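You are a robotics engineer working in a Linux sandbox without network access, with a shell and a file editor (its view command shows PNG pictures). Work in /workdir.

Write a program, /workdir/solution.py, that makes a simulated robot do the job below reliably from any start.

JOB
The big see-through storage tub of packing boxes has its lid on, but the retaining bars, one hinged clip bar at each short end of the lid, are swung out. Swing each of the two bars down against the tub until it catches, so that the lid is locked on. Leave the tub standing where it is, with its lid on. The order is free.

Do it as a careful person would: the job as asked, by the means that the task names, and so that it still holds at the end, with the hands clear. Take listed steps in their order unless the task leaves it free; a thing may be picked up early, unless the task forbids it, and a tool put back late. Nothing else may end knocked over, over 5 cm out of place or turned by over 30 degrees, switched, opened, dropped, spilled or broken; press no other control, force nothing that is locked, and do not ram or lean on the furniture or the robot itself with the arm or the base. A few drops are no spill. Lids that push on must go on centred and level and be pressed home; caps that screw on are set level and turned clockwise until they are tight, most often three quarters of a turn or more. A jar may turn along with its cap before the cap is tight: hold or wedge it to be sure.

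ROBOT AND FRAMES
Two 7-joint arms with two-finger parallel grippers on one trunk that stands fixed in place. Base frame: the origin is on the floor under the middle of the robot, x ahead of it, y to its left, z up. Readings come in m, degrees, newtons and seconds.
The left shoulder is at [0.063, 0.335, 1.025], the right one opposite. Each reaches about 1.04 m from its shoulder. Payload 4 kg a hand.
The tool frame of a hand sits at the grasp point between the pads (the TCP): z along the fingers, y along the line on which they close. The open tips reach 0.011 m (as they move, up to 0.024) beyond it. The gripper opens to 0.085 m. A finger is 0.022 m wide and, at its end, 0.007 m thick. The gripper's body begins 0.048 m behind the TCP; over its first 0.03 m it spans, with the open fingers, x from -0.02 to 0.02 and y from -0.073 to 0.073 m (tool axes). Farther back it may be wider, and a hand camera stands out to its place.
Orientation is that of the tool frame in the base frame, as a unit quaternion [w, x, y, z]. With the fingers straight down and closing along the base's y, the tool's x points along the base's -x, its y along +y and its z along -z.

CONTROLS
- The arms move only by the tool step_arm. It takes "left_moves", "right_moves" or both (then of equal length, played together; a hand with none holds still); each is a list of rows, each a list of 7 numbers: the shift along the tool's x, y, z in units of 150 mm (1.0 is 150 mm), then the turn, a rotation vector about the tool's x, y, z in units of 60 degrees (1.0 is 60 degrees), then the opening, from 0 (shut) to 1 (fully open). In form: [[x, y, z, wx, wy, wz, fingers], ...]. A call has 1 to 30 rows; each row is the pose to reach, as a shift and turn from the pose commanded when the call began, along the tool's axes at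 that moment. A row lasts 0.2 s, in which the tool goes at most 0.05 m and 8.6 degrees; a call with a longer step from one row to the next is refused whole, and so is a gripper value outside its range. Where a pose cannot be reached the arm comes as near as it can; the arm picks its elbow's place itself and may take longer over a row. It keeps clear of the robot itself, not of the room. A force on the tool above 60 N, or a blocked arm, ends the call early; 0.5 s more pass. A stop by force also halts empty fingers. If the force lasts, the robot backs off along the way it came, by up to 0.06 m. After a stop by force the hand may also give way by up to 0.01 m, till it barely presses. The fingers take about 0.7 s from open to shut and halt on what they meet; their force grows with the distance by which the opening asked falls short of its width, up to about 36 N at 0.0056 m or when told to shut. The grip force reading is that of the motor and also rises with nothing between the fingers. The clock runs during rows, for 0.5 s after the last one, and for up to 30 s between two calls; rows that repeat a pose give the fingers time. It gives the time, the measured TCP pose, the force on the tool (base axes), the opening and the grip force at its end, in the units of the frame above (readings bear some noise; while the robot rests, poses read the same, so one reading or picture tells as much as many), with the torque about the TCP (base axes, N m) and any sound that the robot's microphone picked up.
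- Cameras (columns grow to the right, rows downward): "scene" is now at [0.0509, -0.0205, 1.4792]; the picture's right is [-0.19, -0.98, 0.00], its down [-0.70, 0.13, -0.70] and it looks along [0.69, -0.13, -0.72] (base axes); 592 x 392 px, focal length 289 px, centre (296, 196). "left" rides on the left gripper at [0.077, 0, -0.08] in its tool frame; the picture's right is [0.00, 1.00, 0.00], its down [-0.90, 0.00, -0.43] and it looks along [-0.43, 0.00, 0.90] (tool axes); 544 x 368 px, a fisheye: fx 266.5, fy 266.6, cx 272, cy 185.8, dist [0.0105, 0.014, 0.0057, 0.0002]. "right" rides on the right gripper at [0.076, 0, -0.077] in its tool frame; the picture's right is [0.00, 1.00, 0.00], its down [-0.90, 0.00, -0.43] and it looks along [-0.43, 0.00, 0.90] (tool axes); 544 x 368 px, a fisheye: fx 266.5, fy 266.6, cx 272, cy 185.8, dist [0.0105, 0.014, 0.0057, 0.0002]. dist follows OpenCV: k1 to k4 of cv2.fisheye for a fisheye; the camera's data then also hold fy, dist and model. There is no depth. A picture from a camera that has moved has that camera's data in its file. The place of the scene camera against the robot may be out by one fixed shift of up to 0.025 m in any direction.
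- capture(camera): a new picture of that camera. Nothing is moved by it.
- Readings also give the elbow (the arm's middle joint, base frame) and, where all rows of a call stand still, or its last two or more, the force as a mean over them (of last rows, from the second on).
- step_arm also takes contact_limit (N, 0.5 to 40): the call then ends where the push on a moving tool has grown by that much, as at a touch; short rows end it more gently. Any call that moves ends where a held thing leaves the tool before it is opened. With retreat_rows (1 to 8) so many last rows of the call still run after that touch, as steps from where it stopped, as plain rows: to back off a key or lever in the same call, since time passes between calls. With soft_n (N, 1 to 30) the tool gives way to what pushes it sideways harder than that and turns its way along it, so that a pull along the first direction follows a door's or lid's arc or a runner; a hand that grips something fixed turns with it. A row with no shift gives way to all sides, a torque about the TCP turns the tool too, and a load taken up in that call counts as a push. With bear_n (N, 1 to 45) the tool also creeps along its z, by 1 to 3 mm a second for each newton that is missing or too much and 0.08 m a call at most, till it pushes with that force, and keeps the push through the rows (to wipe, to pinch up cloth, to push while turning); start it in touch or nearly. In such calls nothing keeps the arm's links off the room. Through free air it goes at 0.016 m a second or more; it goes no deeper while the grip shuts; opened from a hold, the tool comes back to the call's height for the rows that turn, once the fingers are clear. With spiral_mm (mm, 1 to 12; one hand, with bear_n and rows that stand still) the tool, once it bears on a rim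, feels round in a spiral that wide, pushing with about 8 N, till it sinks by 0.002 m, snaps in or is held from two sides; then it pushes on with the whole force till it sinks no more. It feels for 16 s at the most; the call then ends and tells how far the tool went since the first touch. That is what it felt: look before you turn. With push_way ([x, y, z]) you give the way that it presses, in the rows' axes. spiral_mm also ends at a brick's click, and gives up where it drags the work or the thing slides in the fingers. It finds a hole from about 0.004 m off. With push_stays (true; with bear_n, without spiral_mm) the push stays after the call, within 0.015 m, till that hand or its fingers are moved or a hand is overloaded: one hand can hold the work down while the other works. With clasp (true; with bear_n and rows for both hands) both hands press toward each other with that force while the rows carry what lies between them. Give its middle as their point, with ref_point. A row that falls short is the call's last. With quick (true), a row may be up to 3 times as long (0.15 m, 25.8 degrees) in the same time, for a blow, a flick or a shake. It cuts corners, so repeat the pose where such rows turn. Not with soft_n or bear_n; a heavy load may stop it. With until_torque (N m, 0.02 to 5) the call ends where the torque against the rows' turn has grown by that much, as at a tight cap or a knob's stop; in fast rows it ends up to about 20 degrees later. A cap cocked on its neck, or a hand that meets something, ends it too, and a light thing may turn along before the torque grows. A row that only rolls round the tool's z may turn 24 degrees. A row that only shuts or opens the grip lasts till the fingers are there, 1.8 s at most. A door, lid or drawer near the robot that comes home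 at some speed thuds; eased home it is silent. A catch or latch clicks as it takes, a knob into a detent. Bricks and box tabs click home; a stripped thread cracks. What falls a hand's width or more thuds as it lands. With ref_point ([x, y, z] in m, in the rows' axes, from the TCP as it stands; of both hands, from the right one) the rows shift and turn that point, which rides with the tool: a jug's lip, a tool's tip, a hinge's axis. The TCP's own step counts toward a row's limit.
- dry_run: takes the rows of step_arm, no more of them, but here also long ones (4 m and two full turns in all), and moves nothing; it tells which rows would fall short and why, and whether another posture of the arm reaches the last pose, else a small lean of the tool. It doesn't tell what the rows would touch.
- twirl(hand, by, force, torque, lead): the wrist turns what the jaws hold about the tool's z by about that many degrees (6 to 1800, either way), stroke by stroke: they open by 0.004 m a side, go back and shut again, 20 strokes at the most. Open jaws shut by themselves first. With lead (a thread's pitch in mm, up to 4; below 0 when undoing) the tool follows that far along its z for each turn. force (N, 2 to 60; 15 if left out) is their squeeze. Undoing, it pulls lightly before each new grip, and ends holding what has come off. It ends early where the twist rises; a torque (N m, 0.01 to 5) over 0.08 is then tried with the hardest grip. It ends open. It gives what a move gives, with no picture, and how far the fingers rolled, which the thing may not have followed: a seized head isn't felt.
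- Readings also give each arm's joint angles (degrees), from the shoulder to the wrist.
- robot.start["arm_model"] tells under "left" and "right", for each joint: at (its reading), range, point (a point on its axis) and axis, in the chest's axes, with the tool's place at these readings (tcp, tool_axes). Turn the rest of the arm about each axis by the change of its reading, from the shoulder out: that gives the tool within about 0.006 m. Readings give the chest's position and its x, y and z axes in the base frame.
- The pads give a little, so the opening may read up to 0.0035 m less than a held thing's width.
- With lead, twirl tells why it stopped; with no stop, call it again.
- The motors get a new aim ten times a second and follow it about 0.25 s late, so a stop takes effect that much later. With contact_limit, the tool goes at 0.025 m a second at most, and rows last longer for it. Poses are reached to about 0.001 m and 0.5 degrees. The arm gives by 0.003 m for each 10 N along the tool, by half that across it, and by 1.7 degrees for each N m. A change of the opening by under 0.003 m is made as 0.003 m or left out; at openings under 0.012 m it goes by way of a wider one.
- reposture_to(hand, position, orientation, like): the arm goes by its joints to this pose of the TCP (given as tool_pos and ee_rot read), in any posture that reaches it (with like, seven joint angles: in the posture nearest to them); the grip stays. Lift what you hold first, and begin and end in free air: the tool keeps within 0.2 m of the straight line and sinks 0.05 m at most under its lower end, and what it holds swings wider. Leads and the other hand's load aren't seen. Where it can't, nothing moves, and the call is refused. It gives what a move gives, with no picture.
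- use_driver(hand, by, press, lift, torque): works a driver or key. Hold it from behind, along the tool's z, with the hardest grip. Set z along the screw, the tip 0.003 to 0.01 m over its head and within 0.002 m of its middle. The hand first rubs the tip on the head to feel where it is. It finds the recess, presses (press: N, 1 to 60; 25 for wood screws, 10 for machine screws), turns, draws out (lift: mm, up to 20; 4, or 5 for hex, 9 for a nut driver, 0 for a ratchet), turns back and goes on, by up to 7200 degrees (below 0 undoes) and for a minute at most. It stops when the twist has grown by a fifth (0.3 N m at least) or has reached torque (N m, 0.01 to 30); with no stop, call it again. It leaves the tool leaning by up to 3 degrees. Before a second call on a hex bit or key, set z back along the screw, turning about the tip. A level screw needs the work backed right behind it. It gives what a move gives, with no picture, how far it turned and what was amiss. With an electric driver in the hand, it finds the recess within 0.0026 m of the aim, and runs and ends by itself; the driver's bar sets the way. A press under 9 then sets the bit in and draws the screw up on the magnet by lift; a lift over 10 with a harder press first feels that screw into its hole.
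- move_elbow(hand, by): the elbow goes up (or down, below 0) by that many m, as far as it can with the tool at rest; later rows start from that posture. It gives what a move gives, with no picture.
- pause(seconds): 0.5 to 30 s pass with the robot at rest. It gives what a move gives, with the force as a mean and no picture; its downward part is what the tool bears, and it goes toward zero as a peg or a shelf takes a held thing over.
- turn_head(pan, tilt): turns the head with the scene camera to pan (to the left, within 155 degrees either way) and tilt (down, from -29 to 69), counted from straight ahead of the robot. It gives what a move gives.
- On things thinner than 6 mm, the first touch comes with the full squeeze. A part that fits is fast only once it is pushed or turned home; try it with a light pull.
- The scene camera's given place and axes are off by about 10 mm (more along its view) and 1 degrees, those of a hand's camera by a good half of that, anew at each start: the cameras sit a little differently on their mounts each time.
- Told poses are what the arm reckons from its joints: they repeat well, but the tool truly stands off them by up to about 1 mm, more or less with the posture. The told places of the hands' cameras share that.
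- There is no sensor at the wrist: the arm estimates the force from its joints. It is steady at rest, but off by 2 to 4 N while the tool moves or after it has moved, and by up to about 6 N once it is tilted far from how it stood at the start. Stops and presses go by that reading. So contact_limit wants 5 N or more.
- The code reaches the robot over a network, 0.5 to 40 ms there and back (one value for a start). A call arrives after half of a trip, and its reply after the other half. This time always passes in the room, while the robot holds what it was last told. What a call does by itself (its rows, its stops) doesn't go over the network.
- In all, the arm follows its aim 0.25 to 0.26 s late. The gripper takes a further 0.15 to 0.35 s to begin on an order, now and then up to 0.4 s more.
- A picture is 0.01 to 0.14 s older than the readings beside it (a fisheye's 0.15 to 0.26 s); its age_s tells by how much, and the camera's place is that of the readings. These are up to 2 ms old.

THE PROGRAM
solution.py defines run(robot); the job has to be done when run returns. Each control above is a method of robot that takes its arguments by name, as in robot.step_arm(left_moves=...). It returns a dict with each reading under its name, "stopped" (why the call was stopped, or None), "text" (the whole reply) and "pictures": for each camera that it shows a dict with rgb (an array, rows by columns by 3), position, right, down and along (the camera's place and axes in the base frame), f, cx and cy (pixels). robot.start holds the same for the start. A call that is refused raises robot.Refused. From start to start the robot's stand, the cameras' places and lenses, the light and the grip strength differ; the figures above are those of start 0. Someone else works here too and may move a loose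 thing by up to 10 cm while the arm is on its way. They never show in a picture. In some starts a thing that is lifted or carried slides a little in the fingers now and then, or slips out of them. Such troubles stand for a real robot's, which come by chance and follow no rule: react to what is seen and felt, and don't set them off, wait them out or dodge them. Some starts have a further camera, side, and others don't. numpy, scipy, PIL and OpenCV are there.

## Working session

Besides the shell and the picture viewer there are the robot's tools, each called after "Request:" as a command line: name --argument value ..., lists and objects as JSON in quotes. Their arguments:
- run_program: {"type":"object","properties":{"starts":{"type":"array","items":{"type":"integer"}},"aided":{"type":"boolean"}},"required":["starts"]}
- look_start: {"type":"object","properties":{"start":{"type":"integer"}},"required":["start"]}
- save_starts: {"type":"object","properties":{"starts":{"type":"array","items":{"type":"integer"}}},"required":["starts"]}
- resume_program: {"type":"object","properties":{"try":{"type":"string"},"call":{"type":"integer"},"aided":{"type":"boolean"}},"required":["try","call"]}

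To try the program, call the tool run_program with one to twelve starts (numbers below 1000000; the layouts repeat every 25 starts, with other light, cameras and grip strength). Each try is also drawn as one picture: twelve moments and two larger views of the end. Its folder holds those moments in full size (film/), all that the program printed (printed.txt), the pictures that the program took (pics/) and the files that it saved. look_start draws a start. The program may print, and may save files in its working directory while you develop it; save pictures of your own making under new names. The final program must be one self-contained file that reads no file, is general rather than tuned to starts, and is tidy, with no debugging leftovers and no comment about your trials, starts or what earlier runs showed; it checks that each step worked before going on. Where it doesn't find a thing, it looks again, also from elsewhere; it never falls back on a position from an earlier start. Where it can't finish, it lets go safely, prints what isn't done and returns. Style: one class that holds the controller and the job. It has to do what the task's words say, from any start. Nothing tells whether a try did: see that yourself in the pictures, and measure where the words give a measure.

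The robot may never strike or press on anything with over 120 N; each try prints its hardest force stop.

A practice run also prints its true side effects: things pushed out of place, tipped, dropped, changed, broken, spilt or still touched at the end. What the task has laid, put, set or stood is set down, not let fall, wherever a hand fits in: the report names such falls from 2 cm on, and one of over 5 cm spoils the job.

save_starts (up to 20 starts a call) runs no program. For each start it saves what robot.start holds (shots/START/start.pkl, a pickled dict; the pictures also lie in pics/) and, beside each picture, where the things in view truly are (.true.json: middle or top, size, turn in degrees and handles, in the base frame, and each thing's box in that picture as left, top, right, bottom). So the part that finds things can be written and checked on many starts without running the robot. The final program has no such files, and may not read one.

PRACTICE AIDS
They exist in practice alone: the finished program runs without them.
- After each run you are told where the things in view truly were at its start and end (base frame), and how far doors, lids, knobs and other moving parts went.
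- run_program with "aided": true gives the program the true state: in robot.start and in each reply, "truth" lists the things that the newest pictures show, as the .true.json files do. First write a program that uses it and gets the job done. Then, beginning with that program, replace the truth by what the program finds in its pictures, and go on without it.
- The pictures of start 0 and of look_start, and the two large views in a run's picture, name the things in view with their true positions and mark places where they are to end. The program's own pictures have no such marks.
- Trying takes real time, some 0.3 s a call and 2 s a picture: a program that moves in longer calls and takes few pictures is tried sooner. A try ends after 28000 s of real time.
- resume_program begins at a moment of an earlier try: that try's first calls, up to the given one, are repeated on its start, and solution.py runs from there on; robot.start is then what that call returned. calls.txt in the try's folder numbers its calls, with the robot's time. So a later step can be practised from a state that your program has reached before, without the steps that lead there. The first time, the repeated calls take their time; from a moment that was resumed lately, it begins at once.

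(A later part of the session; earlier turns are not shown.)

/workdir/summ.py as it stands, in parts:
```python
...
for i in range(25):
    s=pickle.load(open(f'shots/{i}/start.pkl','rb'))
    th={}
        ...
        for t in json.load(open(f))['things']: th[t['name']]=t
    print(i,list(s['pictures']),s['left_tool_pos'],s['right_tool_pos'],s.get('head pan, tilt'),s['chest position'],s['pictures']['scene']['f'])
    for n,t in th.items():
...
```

```bash
cd /workdir; cat > mont.py <<'E'
import pickle,numpy as np,cv2
for cam in ['scene','left','right']:
  ims=[]
  for i in range(25):
    s=pickle.load(open(f'shots/{i}/start.pkl','rb'))
    p=s['pictures'][cam]
    if cam=='scene': print(i,p['rgb'].shape,p['position'],p['along'],p['f'],p.get('dist'),p.get('model'), [k for k in s if 'head' in k])
    else: print(cam,i,p['rgb'].shape,p['position'],p['along'],p['f'],p.get('dist'),p.get('model'))
    im=cv2.resize(p['rgb'][:,:,::-1],(480,330)).copy()
    cv2.putText(im,str(i),(5,25),0,0.9,(0,255,255),2)
    ims.append(im)
  for k,(a,b) in enumerate([(0,12),(12,24)]):
    cv2.imwrite(f'pics/m_{cam}{k}.png',np.vstack([np.hstack(ims[a+4*r:a+4*r+4]) for r in range(3)]))
E
python3 mont.py
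```

```text
0 (392, 592, 3) [ 0.0509 -0.0205  1.4792] [ 0.6863 -0.1316 -0.7153] 288.8 None None ['head pan, tilt']
1 (392, 592, 3) [ 0.6228 -0.3574  2.094 ] [-0.2192  0.247  -0.9439] 534.5 None None []
2 (392, 592, 3) [ 0.5953 -0.3383  2.0928] [-0.217   0.2269 -0.9494] 538.5 None None []
3 (392, 592, 3) [ 0.061  -0.0201  1.4959] [ 0.7845 -0.1347 -0.6053] 268.9 None None ['head pan, tilt']
4 (392, 592, 3) [ 0.612  -0.3199  2.1045] [-0.2032  0.2093 -0.9565] 520.5 None None []
5 (392, 592, 3) [ 0.0585 -0.0109  1.4892] [ 0.7561 -0.0724 -0.6505] 285.9 None None ['head pan, tilt']
6 (392, 592, 3) [ 0.0539 -0.0023  1.4809] [ 0.7096 -0.0148 -0.7045] 265.3 None None ['head pan, tilt']
7 (392, 592, 3) [ 0.6559 -0.321   2.0945] [-0.3034  0.2443 -0.921 ] 492.1 None None []
8 (392, 592, 3) [0.0732 0.0095 1.527 ] [ 0.9182  0.0676 -0.3904] 227.8 None None ['head pan, tilt']
9 (392, 592, 3) [ 0.4514 -0.3866  2.0938] [-0.0624  0.3758 -0.9246] 490.5 None None []
10 (392, 592, 3) [ 0.4463 -0.3617  2.1123] [ 0.0365  0.4084 -0.9121] 520.0 None None []
11 (392, 592, 3) [ 0.4894 -0.352   2.1077] [-0.1001  0.3608 -0.9272] 522.2 None None []
12 (392, 592, 3) [5.3600e-02 3.0000e-04 1.4803e+00] [ 0.7058  0.0023 -0.7084] 292.7 None None ['head pan, tilt']
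13 (392, 592, 3) [ 0.4619 -0.3221  2.121 ] [-0.0133  0.3609 -0.9325] 513.9 None None []
14 (392, 592, 3) [ 0.0605 -0.0073  1.4921] [ 0.7744 -0.0486 -0.6308] 262.2 None None ['head pan, tilt']
15 (392, 592, 3) [ 0.5633 -0.3746  2.0821] [-0.1946  0.2317 -0.9531] 536.8 None None []
16 (392, 592, 3) [ 0.4292 -0.3588  2.1124] [ 0.0922  0.3956 -0.9138] 498.8 None None []
17 (392, 592, 3) [ 0.6153 -0.3471  2.0858] [-0.2421  0.2367 -0.9409] 534.6 None None []
18 (392, 592, 3) [ 0.5979 -0.3937  2.07  ] [-0.2399  0.2527 -0.9373] 538.5 None None []
19 (392, 592, 3) [ 0.4998 -0.3262  2.1182] [-0.0604  0.347  -0.9359] 515.6 None None []
20 (392, 592, 3) [0.0633 0.0087 1.498 ] [ 0.8041  0.0586 -0.5916] 294.6 None None ['head pan, tilt']
21 (392, 592, 3) [ 0.5664 -0.3836  2.0796] [-0.1996  0.2406 -0.9499] 533.2 None None []
22 (392, 592, 3) [0.0517 0.0075 1.4781] [ 0.6897  0.0477 -0.7225] 239.9 None None ['head pan, tilt']
23 (392, 592, 3) [ 0.3415 -0.3572  2.1086] [ 0.1926  0.3457 -0.9184] 478.4 None None []
24 (392, 592, 3) [0.0629 0.0037 1.4963] [ 0.7976  0.0248 -0.6027] 232.4 None None ['head pan, tilt']
left 0 (368, 544, 3) [0.2756 0.1309 1.3446] [ 0.4309  0.0016 -0.9024] 266.5 [0.0105 0.014  0.0057 0.0002] fisheye
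left 1 (368, 544, 3) [0.2707 0.1435 1.3443] [ 0.4301  0.0021 -0.9028] 266.5 [0.0105 0.014  0.0057 0.0002] fisheye
left 2 (368, 544, 3) [0.2745 0.1357 1.3441] [ 0.4316  0.0035 -0.9021] 266.5 [0.0105 0.014  0.0057 0.0002] fisheye
left 3 (368, 544, 3) [0.2888 0.0852 1.3442] [ 4.300e-01 -2.000e-04 -9.028e-01] 266.5 [0.0105 0.014  0.0057 0.0002] fisheye
left 4 (368, 544, 3) [0.2583 0.1711 1.3444] [ 0.4307  0.0013 -0.9025] 266.5 [0.0105 0.014  0.0057 0.0002] fisheye
left 5 (368, 544, 3) [0.2657 0.1534 1.3444] [ 4.320e-01 -3.000e-04 -9.019e-01] 266.5 [0.0105 0.014  0.0057 0.0002] fisheye
left 6 (368, 544, 3) [0.2727 0.1386 1.3447] [ 4.306e-01  6.000e-04 -9.026e-01] 266.5 [0.0105 0.014  0.0057 0.0002] fisheye
left 7 (368, 544, 3) [0.2819 0.1151 1.3444] [ 4.310e-01  5.000e-04 -9.023e-01] 266.5 [0.0105 0.014  0.0057 0.0002] fisheye
left 8 (368, 544, 3) [0.2771 0.126  1.3444] [ 4.299e-01  5.000e-04 -9.029e-01] 266.5 [0.0105 0.014  0.0057 0.0002] fisheye
left 9 (368, 544, 3) [0.2845 0.1029 1.3439] [ 0.4301  0.0018 -0.9028] 266.5 [0.0105 0.014  0.0057 0.0002] fisheye
left 10 (368, 544, 3) [0.2714 0.1419 1.3445] [ 0.4325  0.0032 -0.9016] 266.5 [0.0105 0.014  0.0057 0.0002] fisheye
left 11 (368, 544, 3) [0.2648 0.1578 1.3443] [ 4.304e-01  4.000e-04 -9.026e-01] 266.5 [0.0105 0.014  0.0057 0.0002] fisheye
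left 12 (368, 544, 3) [0.2831 0.1108 1.3445] [ 4.324e-01  1.000e-04 -9.017e-01] 266.5 [0.0105 0.014  0.0057 0.0002] fisheye
left 13 (368, 544, 3) [0.2735 0.1356 1.3446] [ 4.301e-01 -5.000e-04 -9.028e-01] 266.5 [0.0105 0.014  0.0057 0.0002] fisheye
left 14 (368, 544, 3) [0.2556 0.1764 1.3449] [ 4.330e-01  6.000e-04 -9.014e-01] 266.5 [0.0105 0.014  0.0057 0.0002] fisheye
left 15 (368, 544, 3) [0.2705 0.146  1.3445] [ 4.299e-01 -4.000e-04 -9.029e-01] 266.5 [0.0105 0.014  0.0057 0.0002] fisheye
left 16 (368, 544, 3) [0.2554 0.1782 1.3444] [ 0.4311  0.0017 -0.9023] 266.5 [0.0105 0.014  0.0057 0.0002] fisheye
left 17 (368, 544, 3) [0.2541 0.1773 1.3443] [ 0.4299 -0.0011 -0.9029] 266.5 [0.0105 0.014  0.0057 0.0002] fisheye
left 18 (368, 544, 3) [0.2822 0.1108 1.3441] [ 0.4294  0.0025 -0.9032] 266.5 [0.0105 0.014  0.0057 0.0002] fisheye
left 19 (368, 544, 3) [0.2766 0.1234 1.3445] [ 0.4314 -0.0025 -0.9022] 266.5 [0.0105 0.014  0.0057 0.0002] fisheye
left 20 (368, 544, 3) [0.2645 0.1565 1.3441] [ 0.4293  0.     -0.9032] 266.5 [0.0105 0.014  0.0057 0.0002] fisheye
left 21 (368, 544, 3) [0.2874 0.0956 1.3445] [ 4.328e-01  6.000e-04 -9.014e-01] 266.5 [0.0105 0.014  0.0057 0.0002] fisheye
left 22 (368, 544, 3) [0.2728 0.1369 1.3441] [ 0.4287  0.     -0.9034] 266.5 [0.0105 0.014  0.0057 0.0002] fisheye
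left 23 (368, 544, 3) [0.257  0.1733 1.3444] [ 4.322e-01 -4.000e-04 -9.018e-01] 266.5 [0.0105 0.014  0.0057 0.0002] fisheye
left 24 (368, 544, 3) [0.2812 0.1149 1.3445] [ 4.303e-01  3.000e-04 -9.027e-01] 266.5 [0.0105 0.014  0.0057 0.0002] fisheye
right 0 (368, 544, 3) [ 0.2172 -0.5922  1.3413] [ 0.4288  0.001  -0.9034] 266.5 [0.0105 0.014  0.0057 0.0002] fisheye
right 1 (368, 544, 3) [ 0.2374 -0.5699  1.3441] [ 4.297e-01  9.000e-04 -9.029e-01] 266.5 [0.0105 0.014  0.0057 0.0002] fisheye
right 2 (368, 544, 3) [ 0.2383 -0.5698  1.3442] [ 0.4319  0.0012 -0.9019] 266.5 [0.0105 0.014  0.0057 0.0002] fisheye
right 3 (368, 544, 3) [ 0.2169 -0.5856  1.3442] [ 0.4354 -0.0021 -0.9003] 266.5 [0.0105 0.014  0.0057 0.0002] fisheye
right 4 (368, 544, 3) [ 0.2387 -0.5704  1.3438] [ 0.4306  0.0017 -0.9026] 266.5 [0.0105 0.014  0.0057 0.0002] fisheye
right 5 (368, 544, 3) [ 0.2375 -0.5698  1.3444] [ 4.314e-01 -1.000e-04 -9.022e-01] 266.5 [0.0105 0.014  0.0057 0.0002] fisheye
right 6 (368, 544, 3) [ 0.2151 -0.5926  1.3441] [ 0.4293  0.0023 -0.9032] 266.5 [0.0105 0.014  0.0057 0.0002] fisheye
right 7 (368, 544, 3) [ 0.2388 -0.5698  1.3442] [ 4.309e-01  7.000e-04 -9.024e-01] 266.5 [0.0105 0.014  0.0057 0.0002] fisheye
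right 8 (368, 544, 3) [ 0.2378 -0.5704  1.344 ] [ 4.294e-01  9.000e-04 -9.032e-01] 266.5 [0.0105 0.014  0.0057 0.0002] fisheye
right 9 (368, 544, 3) [ 0.214  -0.5921  1.3445] [ 4.310e-01  2.000e-04 -9.023e-01] 266.5 [0.0105 0.014  0.0057 0.0002] fisheye
right 10 (368, 544, 3) [ 0.2377 -0.5707  1.3435] [ 0.43    0.0028 -0.9029] 266.5 [0.0105 0.014  0.0057 0.0002] fisheye
right 11 (368, 544, 3) [ 0.2386 -0.5699  1.3442] [ 4.308e-01  8.000e-04 -9.025e-01] 266.5 [0.0105 0.014  0.0057 0.0002] fisheye
right 12 (368, 544, 3) [ 0.215  -0.5931  1.3443] [ 0.433  -0.0011 -0.9014] 266.5 [0.0105 0.014  0.0057 0.0002] fisheye
right 13 (368, 544, 3) [ 0.2362 -0.5699  1.3441] [ 4.299e-01  1.000e-04 -9.029e-01] 266.5 [0.0105 0.014  0.0057 0.0002] fisheye
right 14 (368, 544, 3) [ 0.2383 -0.5701  1.3442] [ 0.4322 -0.     -0.9018] 266.5 [0.0105 0.014  0.0057 0.0002] fisheye
right 15 (368, 544, 3) [ 0.2159 -0.5921  1.344 ] [ 0.4294 -0.0016 -0.9031] 266.5 [0.0105 0.014  0.0057 0.0002] fisheye
right 16 (368, 544, 3) [ 0.2383 -0.5694  1.3442] [ 4.300e-01  1.000e-04 -9.028e-01] 266.5 [0.0105 0.014  0.0057 0.0002] fisheye
right 17 (368, 544, 3) [ 0.2381 -0.5701  1.3443] [ 0.4281  0.0015 -0.9038] 266.5 [0.0105 0.014  0.0057 0.0002] fisheye
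right 18 (368, 544, 3) [ 0.2138 -0.593   1.3441] [ 0.4303  0.0015 -0.9027] 266.5 [0.0105 0.014  0.0057 0.0002] fisheye
right 19 (368, 544, 3) [ 0.2373 -0.5697  1.3443] [ 0.4291 -0.0015 -0.9033] 266.5 [0.0105 0.014  0.0057 0.0002] fisheye
right 20 (368, 544, 3) [ 0.2387 -0.5712  1.3435] [ 0.4292  0.001  -0.9032] 266.5 [0.0105 0.014  0.0057 0.0002] fisheye
right 21 (368, 544, 3) [ 0.2142 -0.5921  1.3446] [ 0.4323 -0.0018 -0.9018] 266.5 [0.0105 0.014  0.0057 0.0002] fisheye
right 22 (368, 544, 3) [ 0.2381 -0.5704  1.3444] [ 4.294e-01 -8.000e-04 -9.031e-01] 266.5 [0.0105 0.014  0.0057 0.0002] fisheye
right 23 (368, 544, 3) [ 0.237  -0.5695  1.344 ] [ 4.320e-01 -1.000e-04 -9.019e-01] 266.5 [0.0105 0.014  0.0057 0.0002] fisheye
right 24 (368, 544, 3) [ 0.2381 -0.5703  1.3438] [ 4.303e-01  1.000e-04 -9.027e-01] 266.5 [0.0105 0.014  0.0057 0.0002] fisheye
```

View /workdir/pics/m_scene0.png

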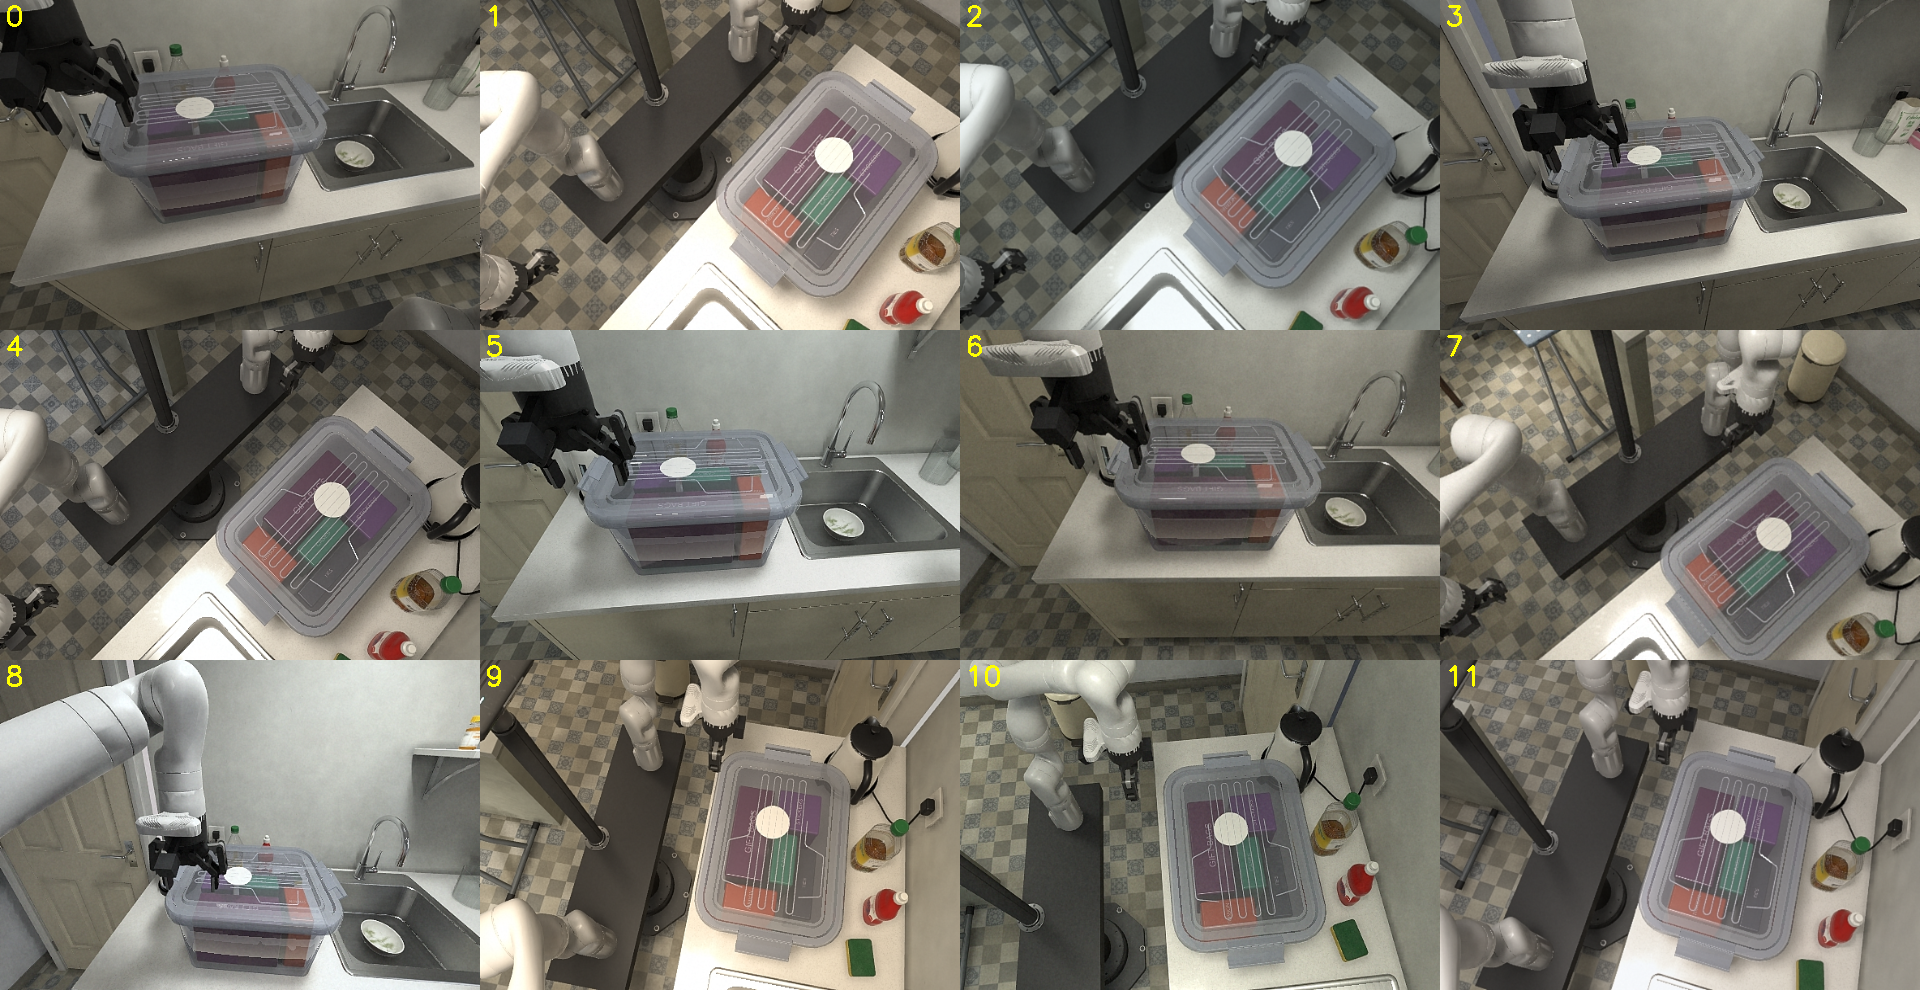

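View /workdir/pics/m_scene1.png

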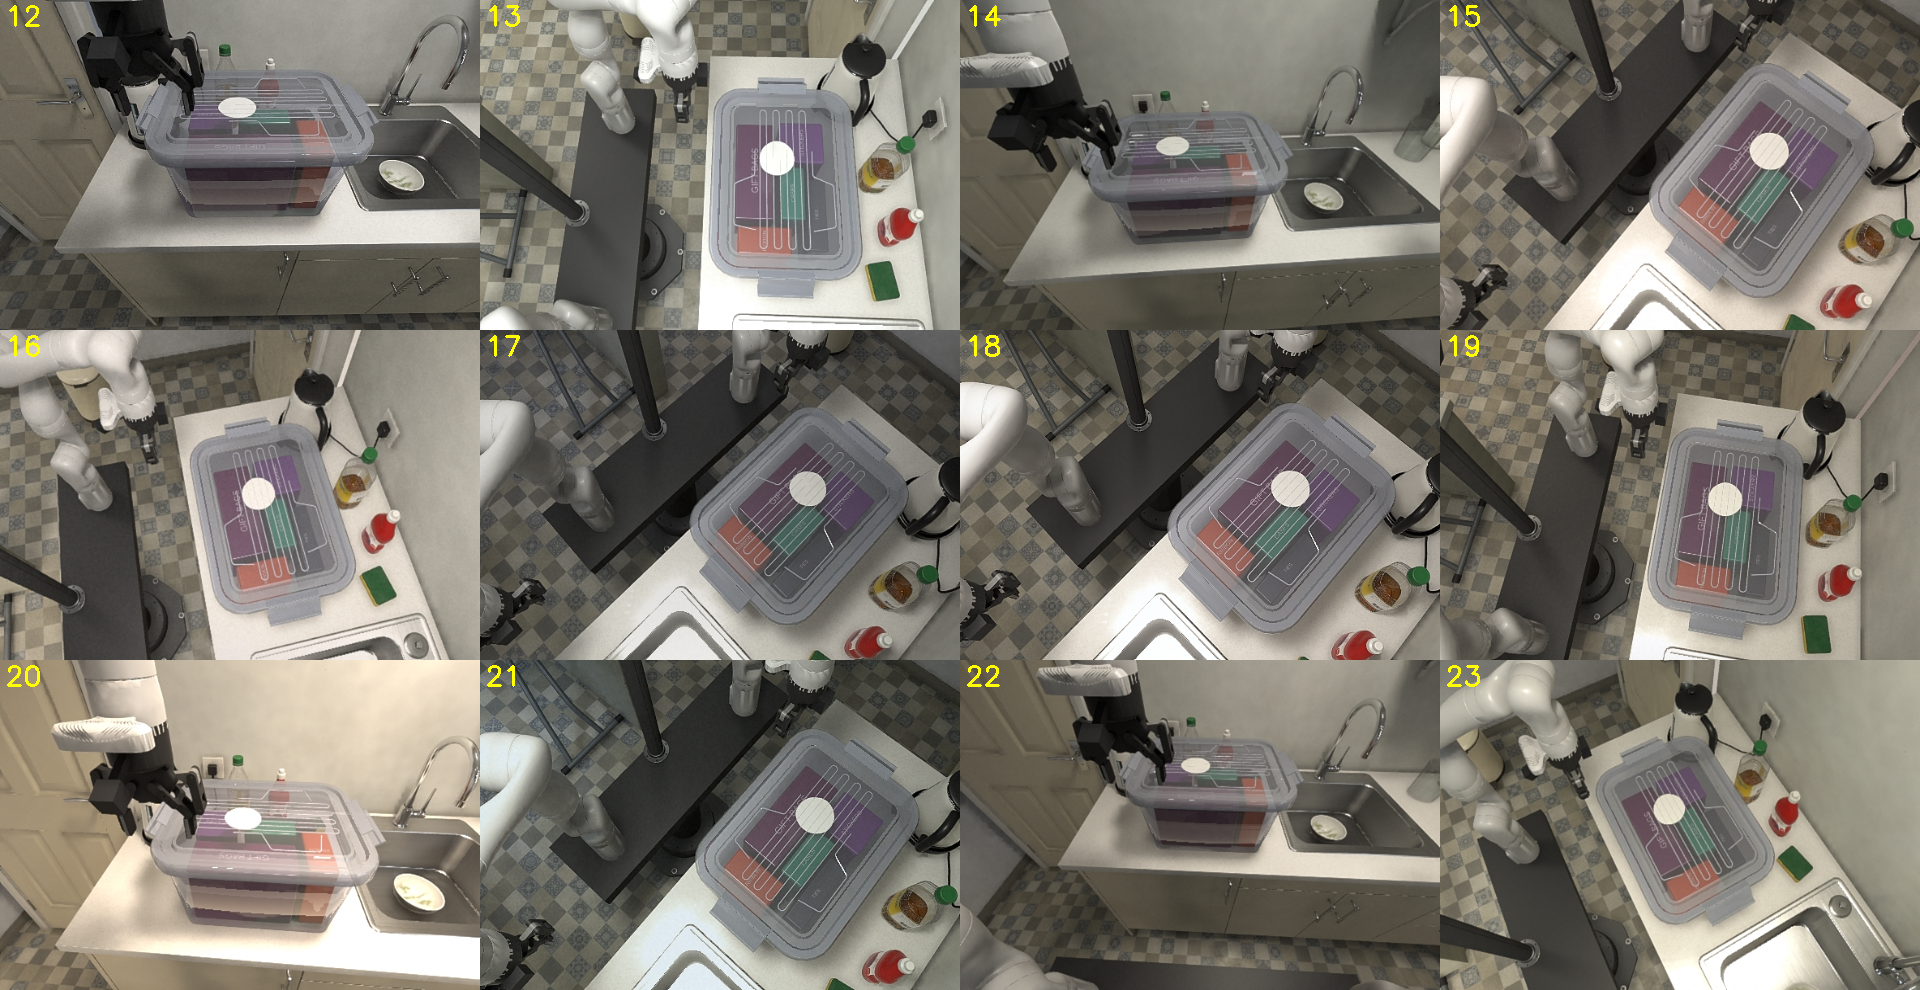

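```bash
cd /workdir; python3 -c "
import cv2,numpy as np
a=cv2.imread('shots/13/pics/000_scene.png'); b=cv2.imread('shots/20/pics/000_scene.png')
a=cv2.resize(a[60:380,260:540],None,fx=3,fy=3,interpolation=cv2.INTER_CUBIC)
b=cv2.resize(b[60:380,160:500],None,fx=3,fy=3,interpolation=cv2.INTER_CUBIC)
cv2.imwrite('pics/z.png',np.hstack([a,b]))
"
```

```text
(no output)
```

View /workdir/pics/z.png

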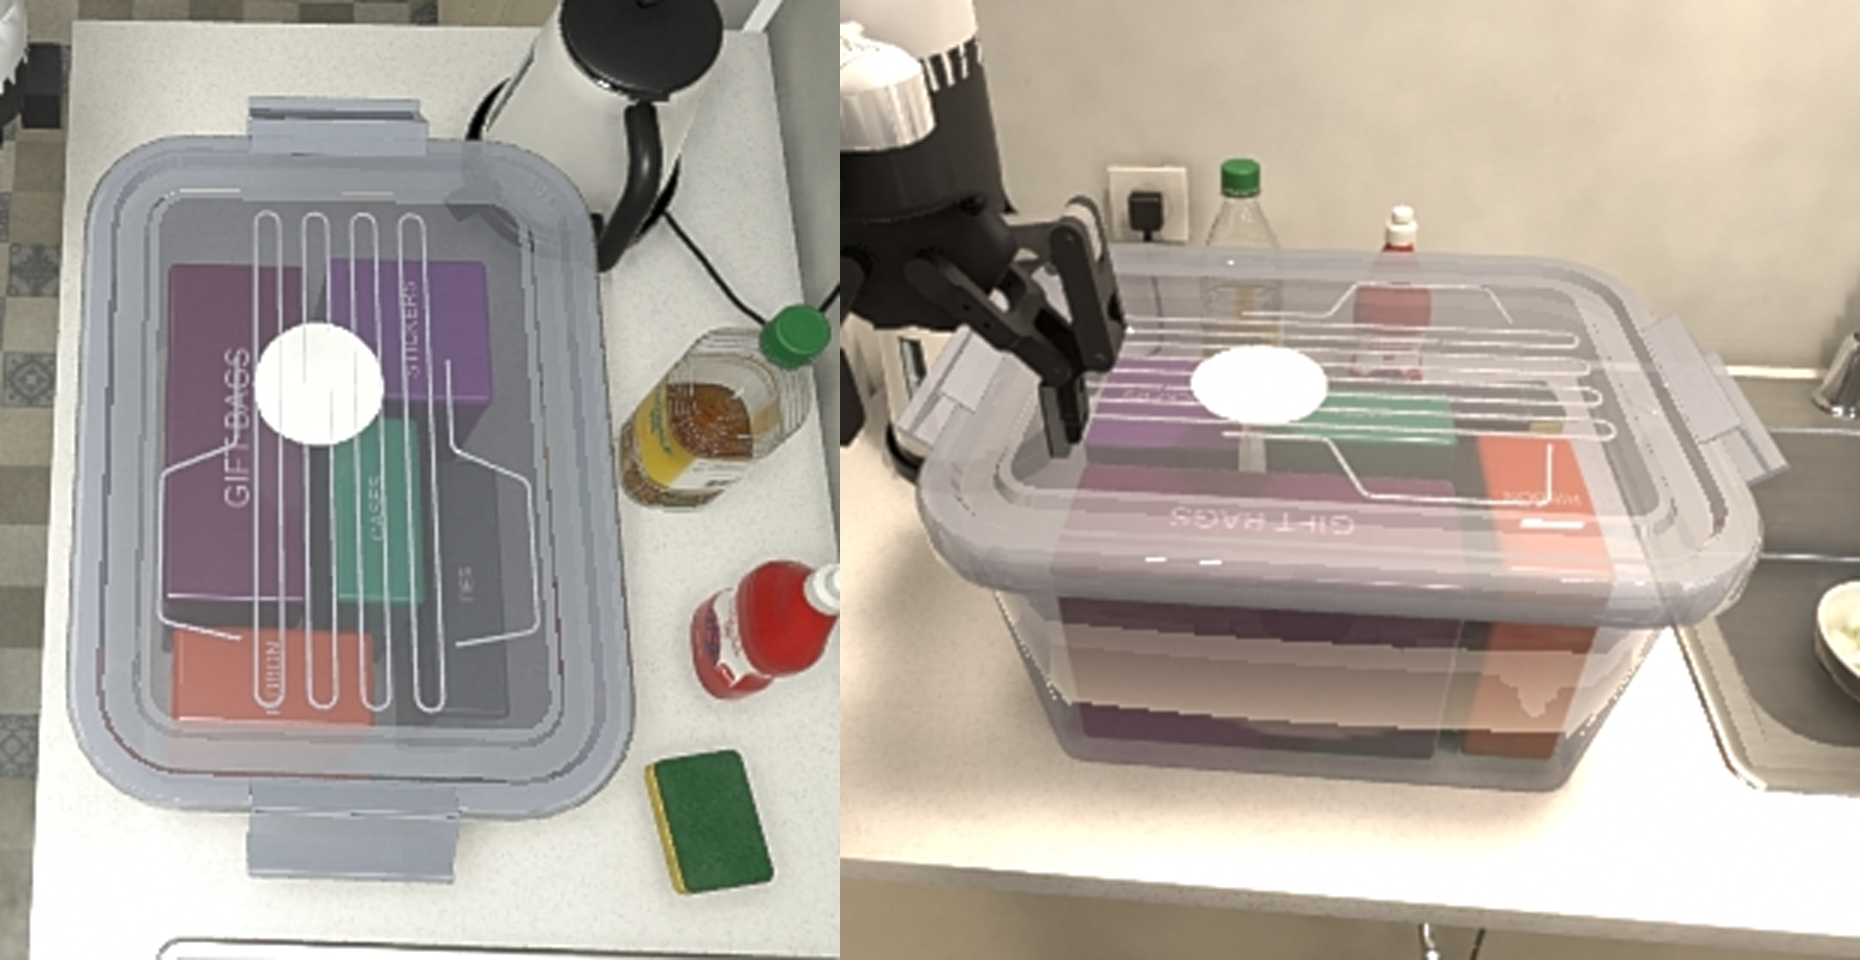

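```bash
cd /workdir; cat > base.py <<'E'
import numpy as np, cv2, pickle
from scipy.spatial.transform import Rotation as Rot, Slerp
np.set_printoptions(precision=4, suppress=True, linewidth=160)
DOWN = Rot.from_matrix(np.diag([-1., 1, -1]))
def rv(v, deg): return Rot.from_rotvec(np.radians(deg)*np.array(v,float))
class B:
    def __init__(s, robot):
        s.r = robot; s.last = robot.start; s.n=0
        s.cmd = {h: s.meas(h) for h in ('left','right')}
        s.grip = {h: min(1,max(0,s.last[h+'_opening']/0.085)) for h in ('left','right')}
    def meas(s, h):
        q = s.last[h+'_ee_rot']
        return np.array(s.last[h+'_tool_pos']), Rot.from_quat([q[1],q[2],q[3],q[0]])
    def rows(s, h, poses, g):
        p0,R0 = s.cmd[h]
        return [[*map(float,R0.inv().apply(p-p0)/0.15), *map(float,np.degrees((R0.inv()*R).as_rotvec())/60), float(g)] for p,R in poses]
    def go(s, step=0.04, turn=7.5, grip=None, nmin=1, **kw):
        tg = {h: kw.pop(h) for h in ('left','right') if h in kw}
        n = nmin
        for h,(p,R) in tg.items():
            p0,R0 = s.cmd[h]
            n = max(n, int(np.ceil(np.linalg.norm(np.array(p)-p0)/step)), int(np.ceil(np.degrees((R0.inv()*R).magnitude())/turn)))
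            if grip is not None: s.grip[h]=grip
        paths = {}
        for h,(p,R) in tg.items():
            p0,R0 = s.cmd[h]; d=(R0.inv()*R).as_rotvec()
            paths[h] = [(p0+(np.array(p)-p0)*k/n, R0*Rot.from_rotvec(d*k/n)) for k in range(1,n+1)]
        for a in range(0,n,30):
            s.last = s.r.step_arm(**{h+'_moves': s.rows(h,paths[h][a:a+30],s.grip[h]) for h in tg}, **kw)
            for h in tg:
                s.cmd[h] = s.meas(h) if s.last['stopped'] else paths[h][a:a+30][-1]
            if s.last['stopped']: break
        return s.last
    def show(s, tag, hands=('left','right')):
        L=s.last
        print(tag, 't',L['clock'],'stopped',L['stopped'])
        for h in hands:
            p,R=s.meas(h)
            print('   ',h,p,'err',(p-s.cmd[h][0])*1000, 'rerr %.1f'%np.degrees((R.inv()*s.cmd[h][1]).magnitude()),'F',L[h+'_force'],'q',L[h+'_joint angles'],'elb',L[h+'_elbow'])
    def snap(s, cam, tag=''):
        r = s.r.capture(camera=cam); p=r['pictures'][cam]
        s.n+=1
        pickle.dump(dict(p=p,truth=r.get('truth'),read={k:v for k,v in r.items() if k not in('pictures',)}),open(f'v{s.n:02d}_{cam}{tag}.pkl','wb'))
        return r
E
cat > e1.py <<'E'
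def run(robot):
    b=B(robot)
    T={t['name']:t for t in robot.start['truth']} if isinstance(robot.start['truth'],list) else robot.start['truth']
    c=np.array(T['storage tub lid']['centre']); print(c)
    cx,cy=c[:2]
    up=lambda h:(b.cmd[h][0]+[0,0,0.1],DOWN)
    b.go(left=up('left'),right=up('right'),grip=0); b.show('up')
    print(b.last['text']); print(b.last.keys())
    b.go(left=([cx-0.05,cy+0.24,1.36],DOWN),right=([cx-0.05,cy-0.24,1.36],DOWN)); b.show('over')
    b.snap('left');b.snap('right');b.snap('scene')
    b.go(left=([cx-0.02,cy+0.25,1.23],DOWN),right=([cx-0.02,cy-0.25,1.23],DOWN),grip=1); b.show('low')
    b.snap('left');b.snap('right')
    R=rv([0,1,0],-45)*DOWN
    b.go(left=([cx-0.08,cy+0.31,1.28],R),right=([cx-0.08,cy-0.31,1.28],R)); b.show('tilt')
    b.snap('left');b.snap('right')
    R=rv([0,1,0],-45)*DOWN
    b.go(left=([cx-0.11,cy+0.33,1.17],R),right=([cx-0.11,cy-0.33,1.17],R)); b.show('tilt')
    b.snap('left');b.snap('right')
    b.go(left=([cx-0.11,cy+0.33,1.30],R),right=([cx-0.11,cy-0.33,1.30],R)); b.show('tilt')
E
cat base.py e1.py > solution.py
```

```text
(no output)
```

Request:
run_program --starts '[1]' --aided true

```text
start 1: the program ran to its end; ended at 11 s after 15 calls; force stops 0; side effects: none; picture: runs/003_start1/film.png
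truly, at the start (base frame, m): storage tub's left clip middle [0.58, -0.24, 1.158], turned to 39.8 degrees (shut 0.0, open 40.0); storage tub's right clip middle [0.58, 0.241, 1.158], turned to 39.8 degrees (shut 0.0, open 40.0); dropped paper liner middle [0.564, 0.042, 1.167], its own corners [[0.594, 0.015, 1.167], [0.593, 0.073, 1.167], [0.534, 0.07, 1.167], [0.535, 0.011, 1.167]], 100% lying open; storage tub lid middle [0.58, 0.0, 1.153], turned 90.0 degrees; gift bag box middle [0.517, 0.038, 1.005], turned 90.0 degrees; storage tub middle [0.58, 0.0, 1.032], turned 90.0 degrees; sticker box middle [0.636, 0.112, 1.007], turned 90.0 degrees; cake case box middle [0.608, -0.024, 1.015], turned 90.0 degrees; ribbon box middle [0.54, -0.136, 1.01], turned 90.0 degrees
truly, at the end (base frame, m): storage tub's left clip middle [0.575, -0.241, 1.158], turned to 39.9 degrees (shut 0.0, open 40.0); storage tub's right clip middle [0.582, 0.24, 1.158], turned to 39.9 degrees (shut 0.0, open 40.0); dropped paper liner middle [0.563, 0.042, 1.167], its own corners [[0.593, 0.014, 1.167], [0.592, 0.072, 1.167], [0.534, 0.07, 1.167], [0.534, 0.011, 1.167]], 100% lying open; gift bag box middle [0.516, 0.038, 1.005], turned 89.0 degrees; storage tub lid middle [0.578, -0.001, 1.153], turned 89.0 degrees; sticker box middle [0.636, 0.111, 1.007], turned 89.0 degrees; storage tub middle [0.578, -0.001, 1.032], turned 89.0 degrees; cake case box middle [0.606, -0.025, 1.015], turned 89.0 degrees
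truly, parts that move: storage tub's left clip turns from 0 (shut) to 40 (open) degrees: 39.8 at the start, 39.8 to 39.9 on the way, 39.9 at the end; storage tub's right clip turns from 0 (shut) to 40 (open) degrees: 39.8 at the start, 39.8 to 39.9 on the way, 39.9 at the end; kettle switch turns from 0 (shut) to 14 (open) degrees: 0 at the start, 0 to 0 on the way, 0 at the end; kettle lid turns from 0 (shut) to 82 (open) degrees: -0 at the start, -0 to -0 on the way, -0 at the end; tap spout turns from 0 (shut) to 60 (open) degrees: 0 at the start, 0 to 0 on the way, 0 at the end; dial turns from 0 (shut) to 355 (open) degrees: 0 at the start, 0 to 0 on the way, 0 at the end
he tool's z of: [40.0, -310.0]
chest position: [0.0001, -0.0001, 1.0247]
chest axes: [[1.0, 0.0, 0.0], [0.0, 1.0, 0.0], [0.0, 0.0, 1.0]]
dict_keys(['stopped', 'text', 'clock', 'left_tool_pos', 'left_ee_rot', 'left_force', 'left_moment', 'left_opening', 'left_grasp_force', 'left_joint angles', 'left_elbow', 'left hand out of reach, approached as far as the arm can', 'right_tool_pos', 'right_ee_rot', 'right_force', 'right_moment', 'right_opening', 'right_grasp_force', 'right_joint angles', 'right_elbow', 'right hand out of reach, approached as far as the arm can', "left joints allow a turn about the tool's z of", "right joints allow a turn about the tool's z of", 'chest position', 'chest axes', 'truth', 'pictures'])
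over t 2.9 stopped None
    left [0.3935 0.168  1.2746] err [-136.5  -72.   -85.4] rerr 0.5 F [0.7, -0.9, 0.7] q [26.7, 12.4, 1.7, 49.4, -0.6, 117.7, 154.5] elb [0.1429, 0.2941, 1.436]
    right [ 0.3787 -0.4705  1.2749] err [-151.3 -230.5  -85.1] rerr 0.3 F [0.0, 0.0, -0.5] q [-28.3, 9.6, -6.2, 53.1, 1.4, 117.3, -157.1] elb [0.119, -0.368, 1.44]
low t 5.1 stopped None
    left [0.4164 0.1759 1.1714] err [-143.6  -74.1  -58.6] rerr 1.8 F [-16.2, 0.6, 48.6] q [23.9, 9.4, 0.8, 73.2, 0.1, 95.8, 157.1] elb [0.1249, 0.307, 1.4402]
    right [ 0.4093 -0.4816  1.1451] err [-150.7 -231.6  -84.9] rerr 0.1 F [0.1, 0.4, -0.9] q [-27.8, 9.4, -5.3, 78.0, 0.9, 92.5, -157.4] elb [0.118, -0.3669, 1.44]
tilt t 7.8 stopped None
    left [0.3637 0.2374 1.1939] err [-136.3  -72.6  -86.1] rerr 0.7 F [2.7, 2.2, -0.3] q [23.2, -27.7, -10.3, 114.7, 23.0, 55.2, 139.1] elb [-0.1191, 0.413, 1.397]
    right [ 0.3494 -0.5406  1.1947] err [-150.6 -230.6  -85.3] rerr 0.3 F [-1.3, 0.5, -2.9] q [-44.8, -14.2, 19.7, 107.4, -38.4, 68.7, -106.3] elb [-0.0158, -0.263, 1.4331]
tilt t 9.1 stopped None
    left [0.3341 0.2576 1.0827] err [-135.9  -72.4  -87.3] rerr 0.7 F [-0.3, 2.2, 0.3] q [19.6, -32.1, -13.1, 136.4, 26.7, 38.2, 131.0] elb [-0.15, 0.4111, 1.3808]
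    right [ 0.3196 -0.5606  1.084 ] err [-150.4 -230.6  -86. ] rerr 0.6 F [-0.8, 1.6, -2.7] q [-45.7, -8.4, 30.7, 124.0, -47.1, 60.7, -80.1] elb [0.015, -0.2931, 1.4421]
tilt t 10.7 stopped None
    left [0.3335 0.2583 1.2131] err [-136.5  -71.7  -86.9] rerr 0.7 F [2.2, 2.2, -0.4] q [24.8, -32.8, -8.2, 112.9, 21.2, 61.4, 142.9] elb [-0.1461, 0.431, 1.378]
    right [ 0.3191 -0.5607  1.2144] err [-150.9 -230.7  -85.6] rerr 0.1 F [-1.4, 1.2, -3.6] q [-45.8, -13.5, 25.5, 102.7, -37.8, 75.9, -103.5] elb [-0.0111, -0.2661, 1.435]
```

```bash
cd /workdir; cat runs/003_start1/printed.txt | head -32; ls runs/003_start1 runs/003_start1/*/; cat runs/003_start1/calls.txt | cut -c1-200
```

```text
[0.58  0.    1.153]
up t 1.7 stopped None
    left [0.3479 0.1437 1.2774] err [ -0.1  -0.1 -86.8] rerr 0.1 F [1.5, -0.1, -1.3] q [32.5, 8.8, -0.3, 53.5, 0.1, 117.6, 147.1] elb [0.1169, 0.3, 1.4409]
    right [ 0.3144 -0.5694  1.2761] err [ -0.4   0.3 -88.6] rerr 0.1 F [-0.8, 0.4, -2.2] q [-43.8, 9.7, -0.5, 52.7, 0.1, 117.6, -136.6] elb [0.1069, -0.383, 1.4401]
clock: 1.7
left_tool_pos: [0.3479, 0.1437, 1.2774]
left_ee_rot: [0.0, -0.001, 1.0, 0.0]
left_force: [1.5, -0.1, -1.3]
left_moment: [0.08, 0.14, 0.01]
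left_opening: 0.0
left_grasp_force: 17.3
left_joint angles: [32.5, 8.8, -0.3, 53.5, 0.1, 117.6, 147.1]
left_elbow: [0.1169, 0.3, 1.4409]
left hand out of reach, approached as far as the arm can: row 1 (row 1: joint 6 at its end (1 is at the shoulder); short by 0.021 m and 0.0 degrees)
right_tool_pos: [0.3144, -0.5694, 1.2761]
right_ee_rot: [0.0, 0.0, 1.0, -0.001]
right_force: [-0.8, 0.4, -2.2]
right_moment: [-0.07, -0.08, 0.04]
right_opening: 0.0
right_grasp_force: 16.0
right_joint angles: [-43.8, 9.7, -0.5, 52.7, 0.1, 117.6, -136.6]
right_elbow: [0.1069, -0.383, 1.4401]
right hand out of reach, approached as far as the arm can: row 1 (row 1: joint 6 at its end (1 is at the shoulder); short by 0.022 m and 0.0 degrees)
left joints allow a turn about the tool's z of: [30.0, -320.0]
right joints allow a turn about the tool's z of: [40.0, -310.0]
chest position: [0.0001, -0.0001, 1.0247]
chest axes: [[1.0, 0.0, 0.0], [0.0, 1.0, 0.0], [0.0, 0.0, 1.0]]
dict_keys(['stopped', 'text', 'clock', 'left_tool_pos', 'left_ee_rot', 'left_force', 'left_moment', 'left_opening', 'left_grasp_force', 'left_joint angles', 'left_elbow', 'left hand out of reach, approached as far as the arm can', 'right_tool_pos', 'right_ee_rot', 'right_force', 'right_moment', 'right_opening', 'right_grasp_force', 'right_joint angles', 'right_elbow', 'right hand out of reach, approached as far as the arm can', "left joints allow a turn about the tool's z of", "right joints allow a turn about the tool's z of", 'chest position', 'chest axes', 'truth', 'pictures'])
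over t 2.9 stopped None
    left [0.3935 0.168  1.2746] err [-136.5  -72.   -85.4] rerr 0.5 F [0.7, -0.9, 0.7] q [26.7, 12.4, 1.7, 49.4, -0.6, 117.7, 154.5] elb [0.1429, 0.2941, 1.436]
    right [ 0.3787 -0.4705  1.2749] err [-151.3 -230.5  -85.1] rerr 0.3 F [0.0, 0.0, -0.5] q [-28.3, 9.6, -6.2, 53.1, 1.4, 117.3, -157.1] elb [0.119, -0.368, 1.44]
low t 5.1 stopped None
runs/003_start1:
calls.txt
film
film.png
pics
printed.txt
solution.py
v01_left.pkl
v02_right.pkl
v03_scene.pkl
v04_left.pkl
v05_right.pkl
v06_left.pkl
v07_right.pkl
v08_left.pkl
v09_right.pkl

runs/003_start1/film/:
00_0s.png
01_0s.png
02_3s.png
03_3s.png
04_3s.png
05_3s.png
06_9s.png
07_9s.png
08_9s.png
09_9s.png
10_11s.png
11_11s.png

runs/003_start1/pics/:
000_left.json
000_left.png
000_right.json
000_right.png
000_scene.json
000_scene.png
003_left.json
003_left.png
004_right.json
004_right.png
005_scene.json
005_scene.png
007_left.json
007_left.png
008_right.json
008_right.png
010_left.json
010_left.png
011_right.json
011_right.png
014_left.json
014_left.png
015_right.json
015_right.png
1 1.7 s step_arm
2 2.9 s step_arm
3 3.0 s capture
4 3.0 s capture
5 3.0 s capture
6 5.1 s step_arm
7 5.1 s capture
8 5.2 s capture
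9 7.8 s step_arm
10 7.9 s capture
11 7.9 s capture
12 9.1 s step_arm
13 9.1 s capture
14 9.1 s capture
15 10.7 s step_arm
```

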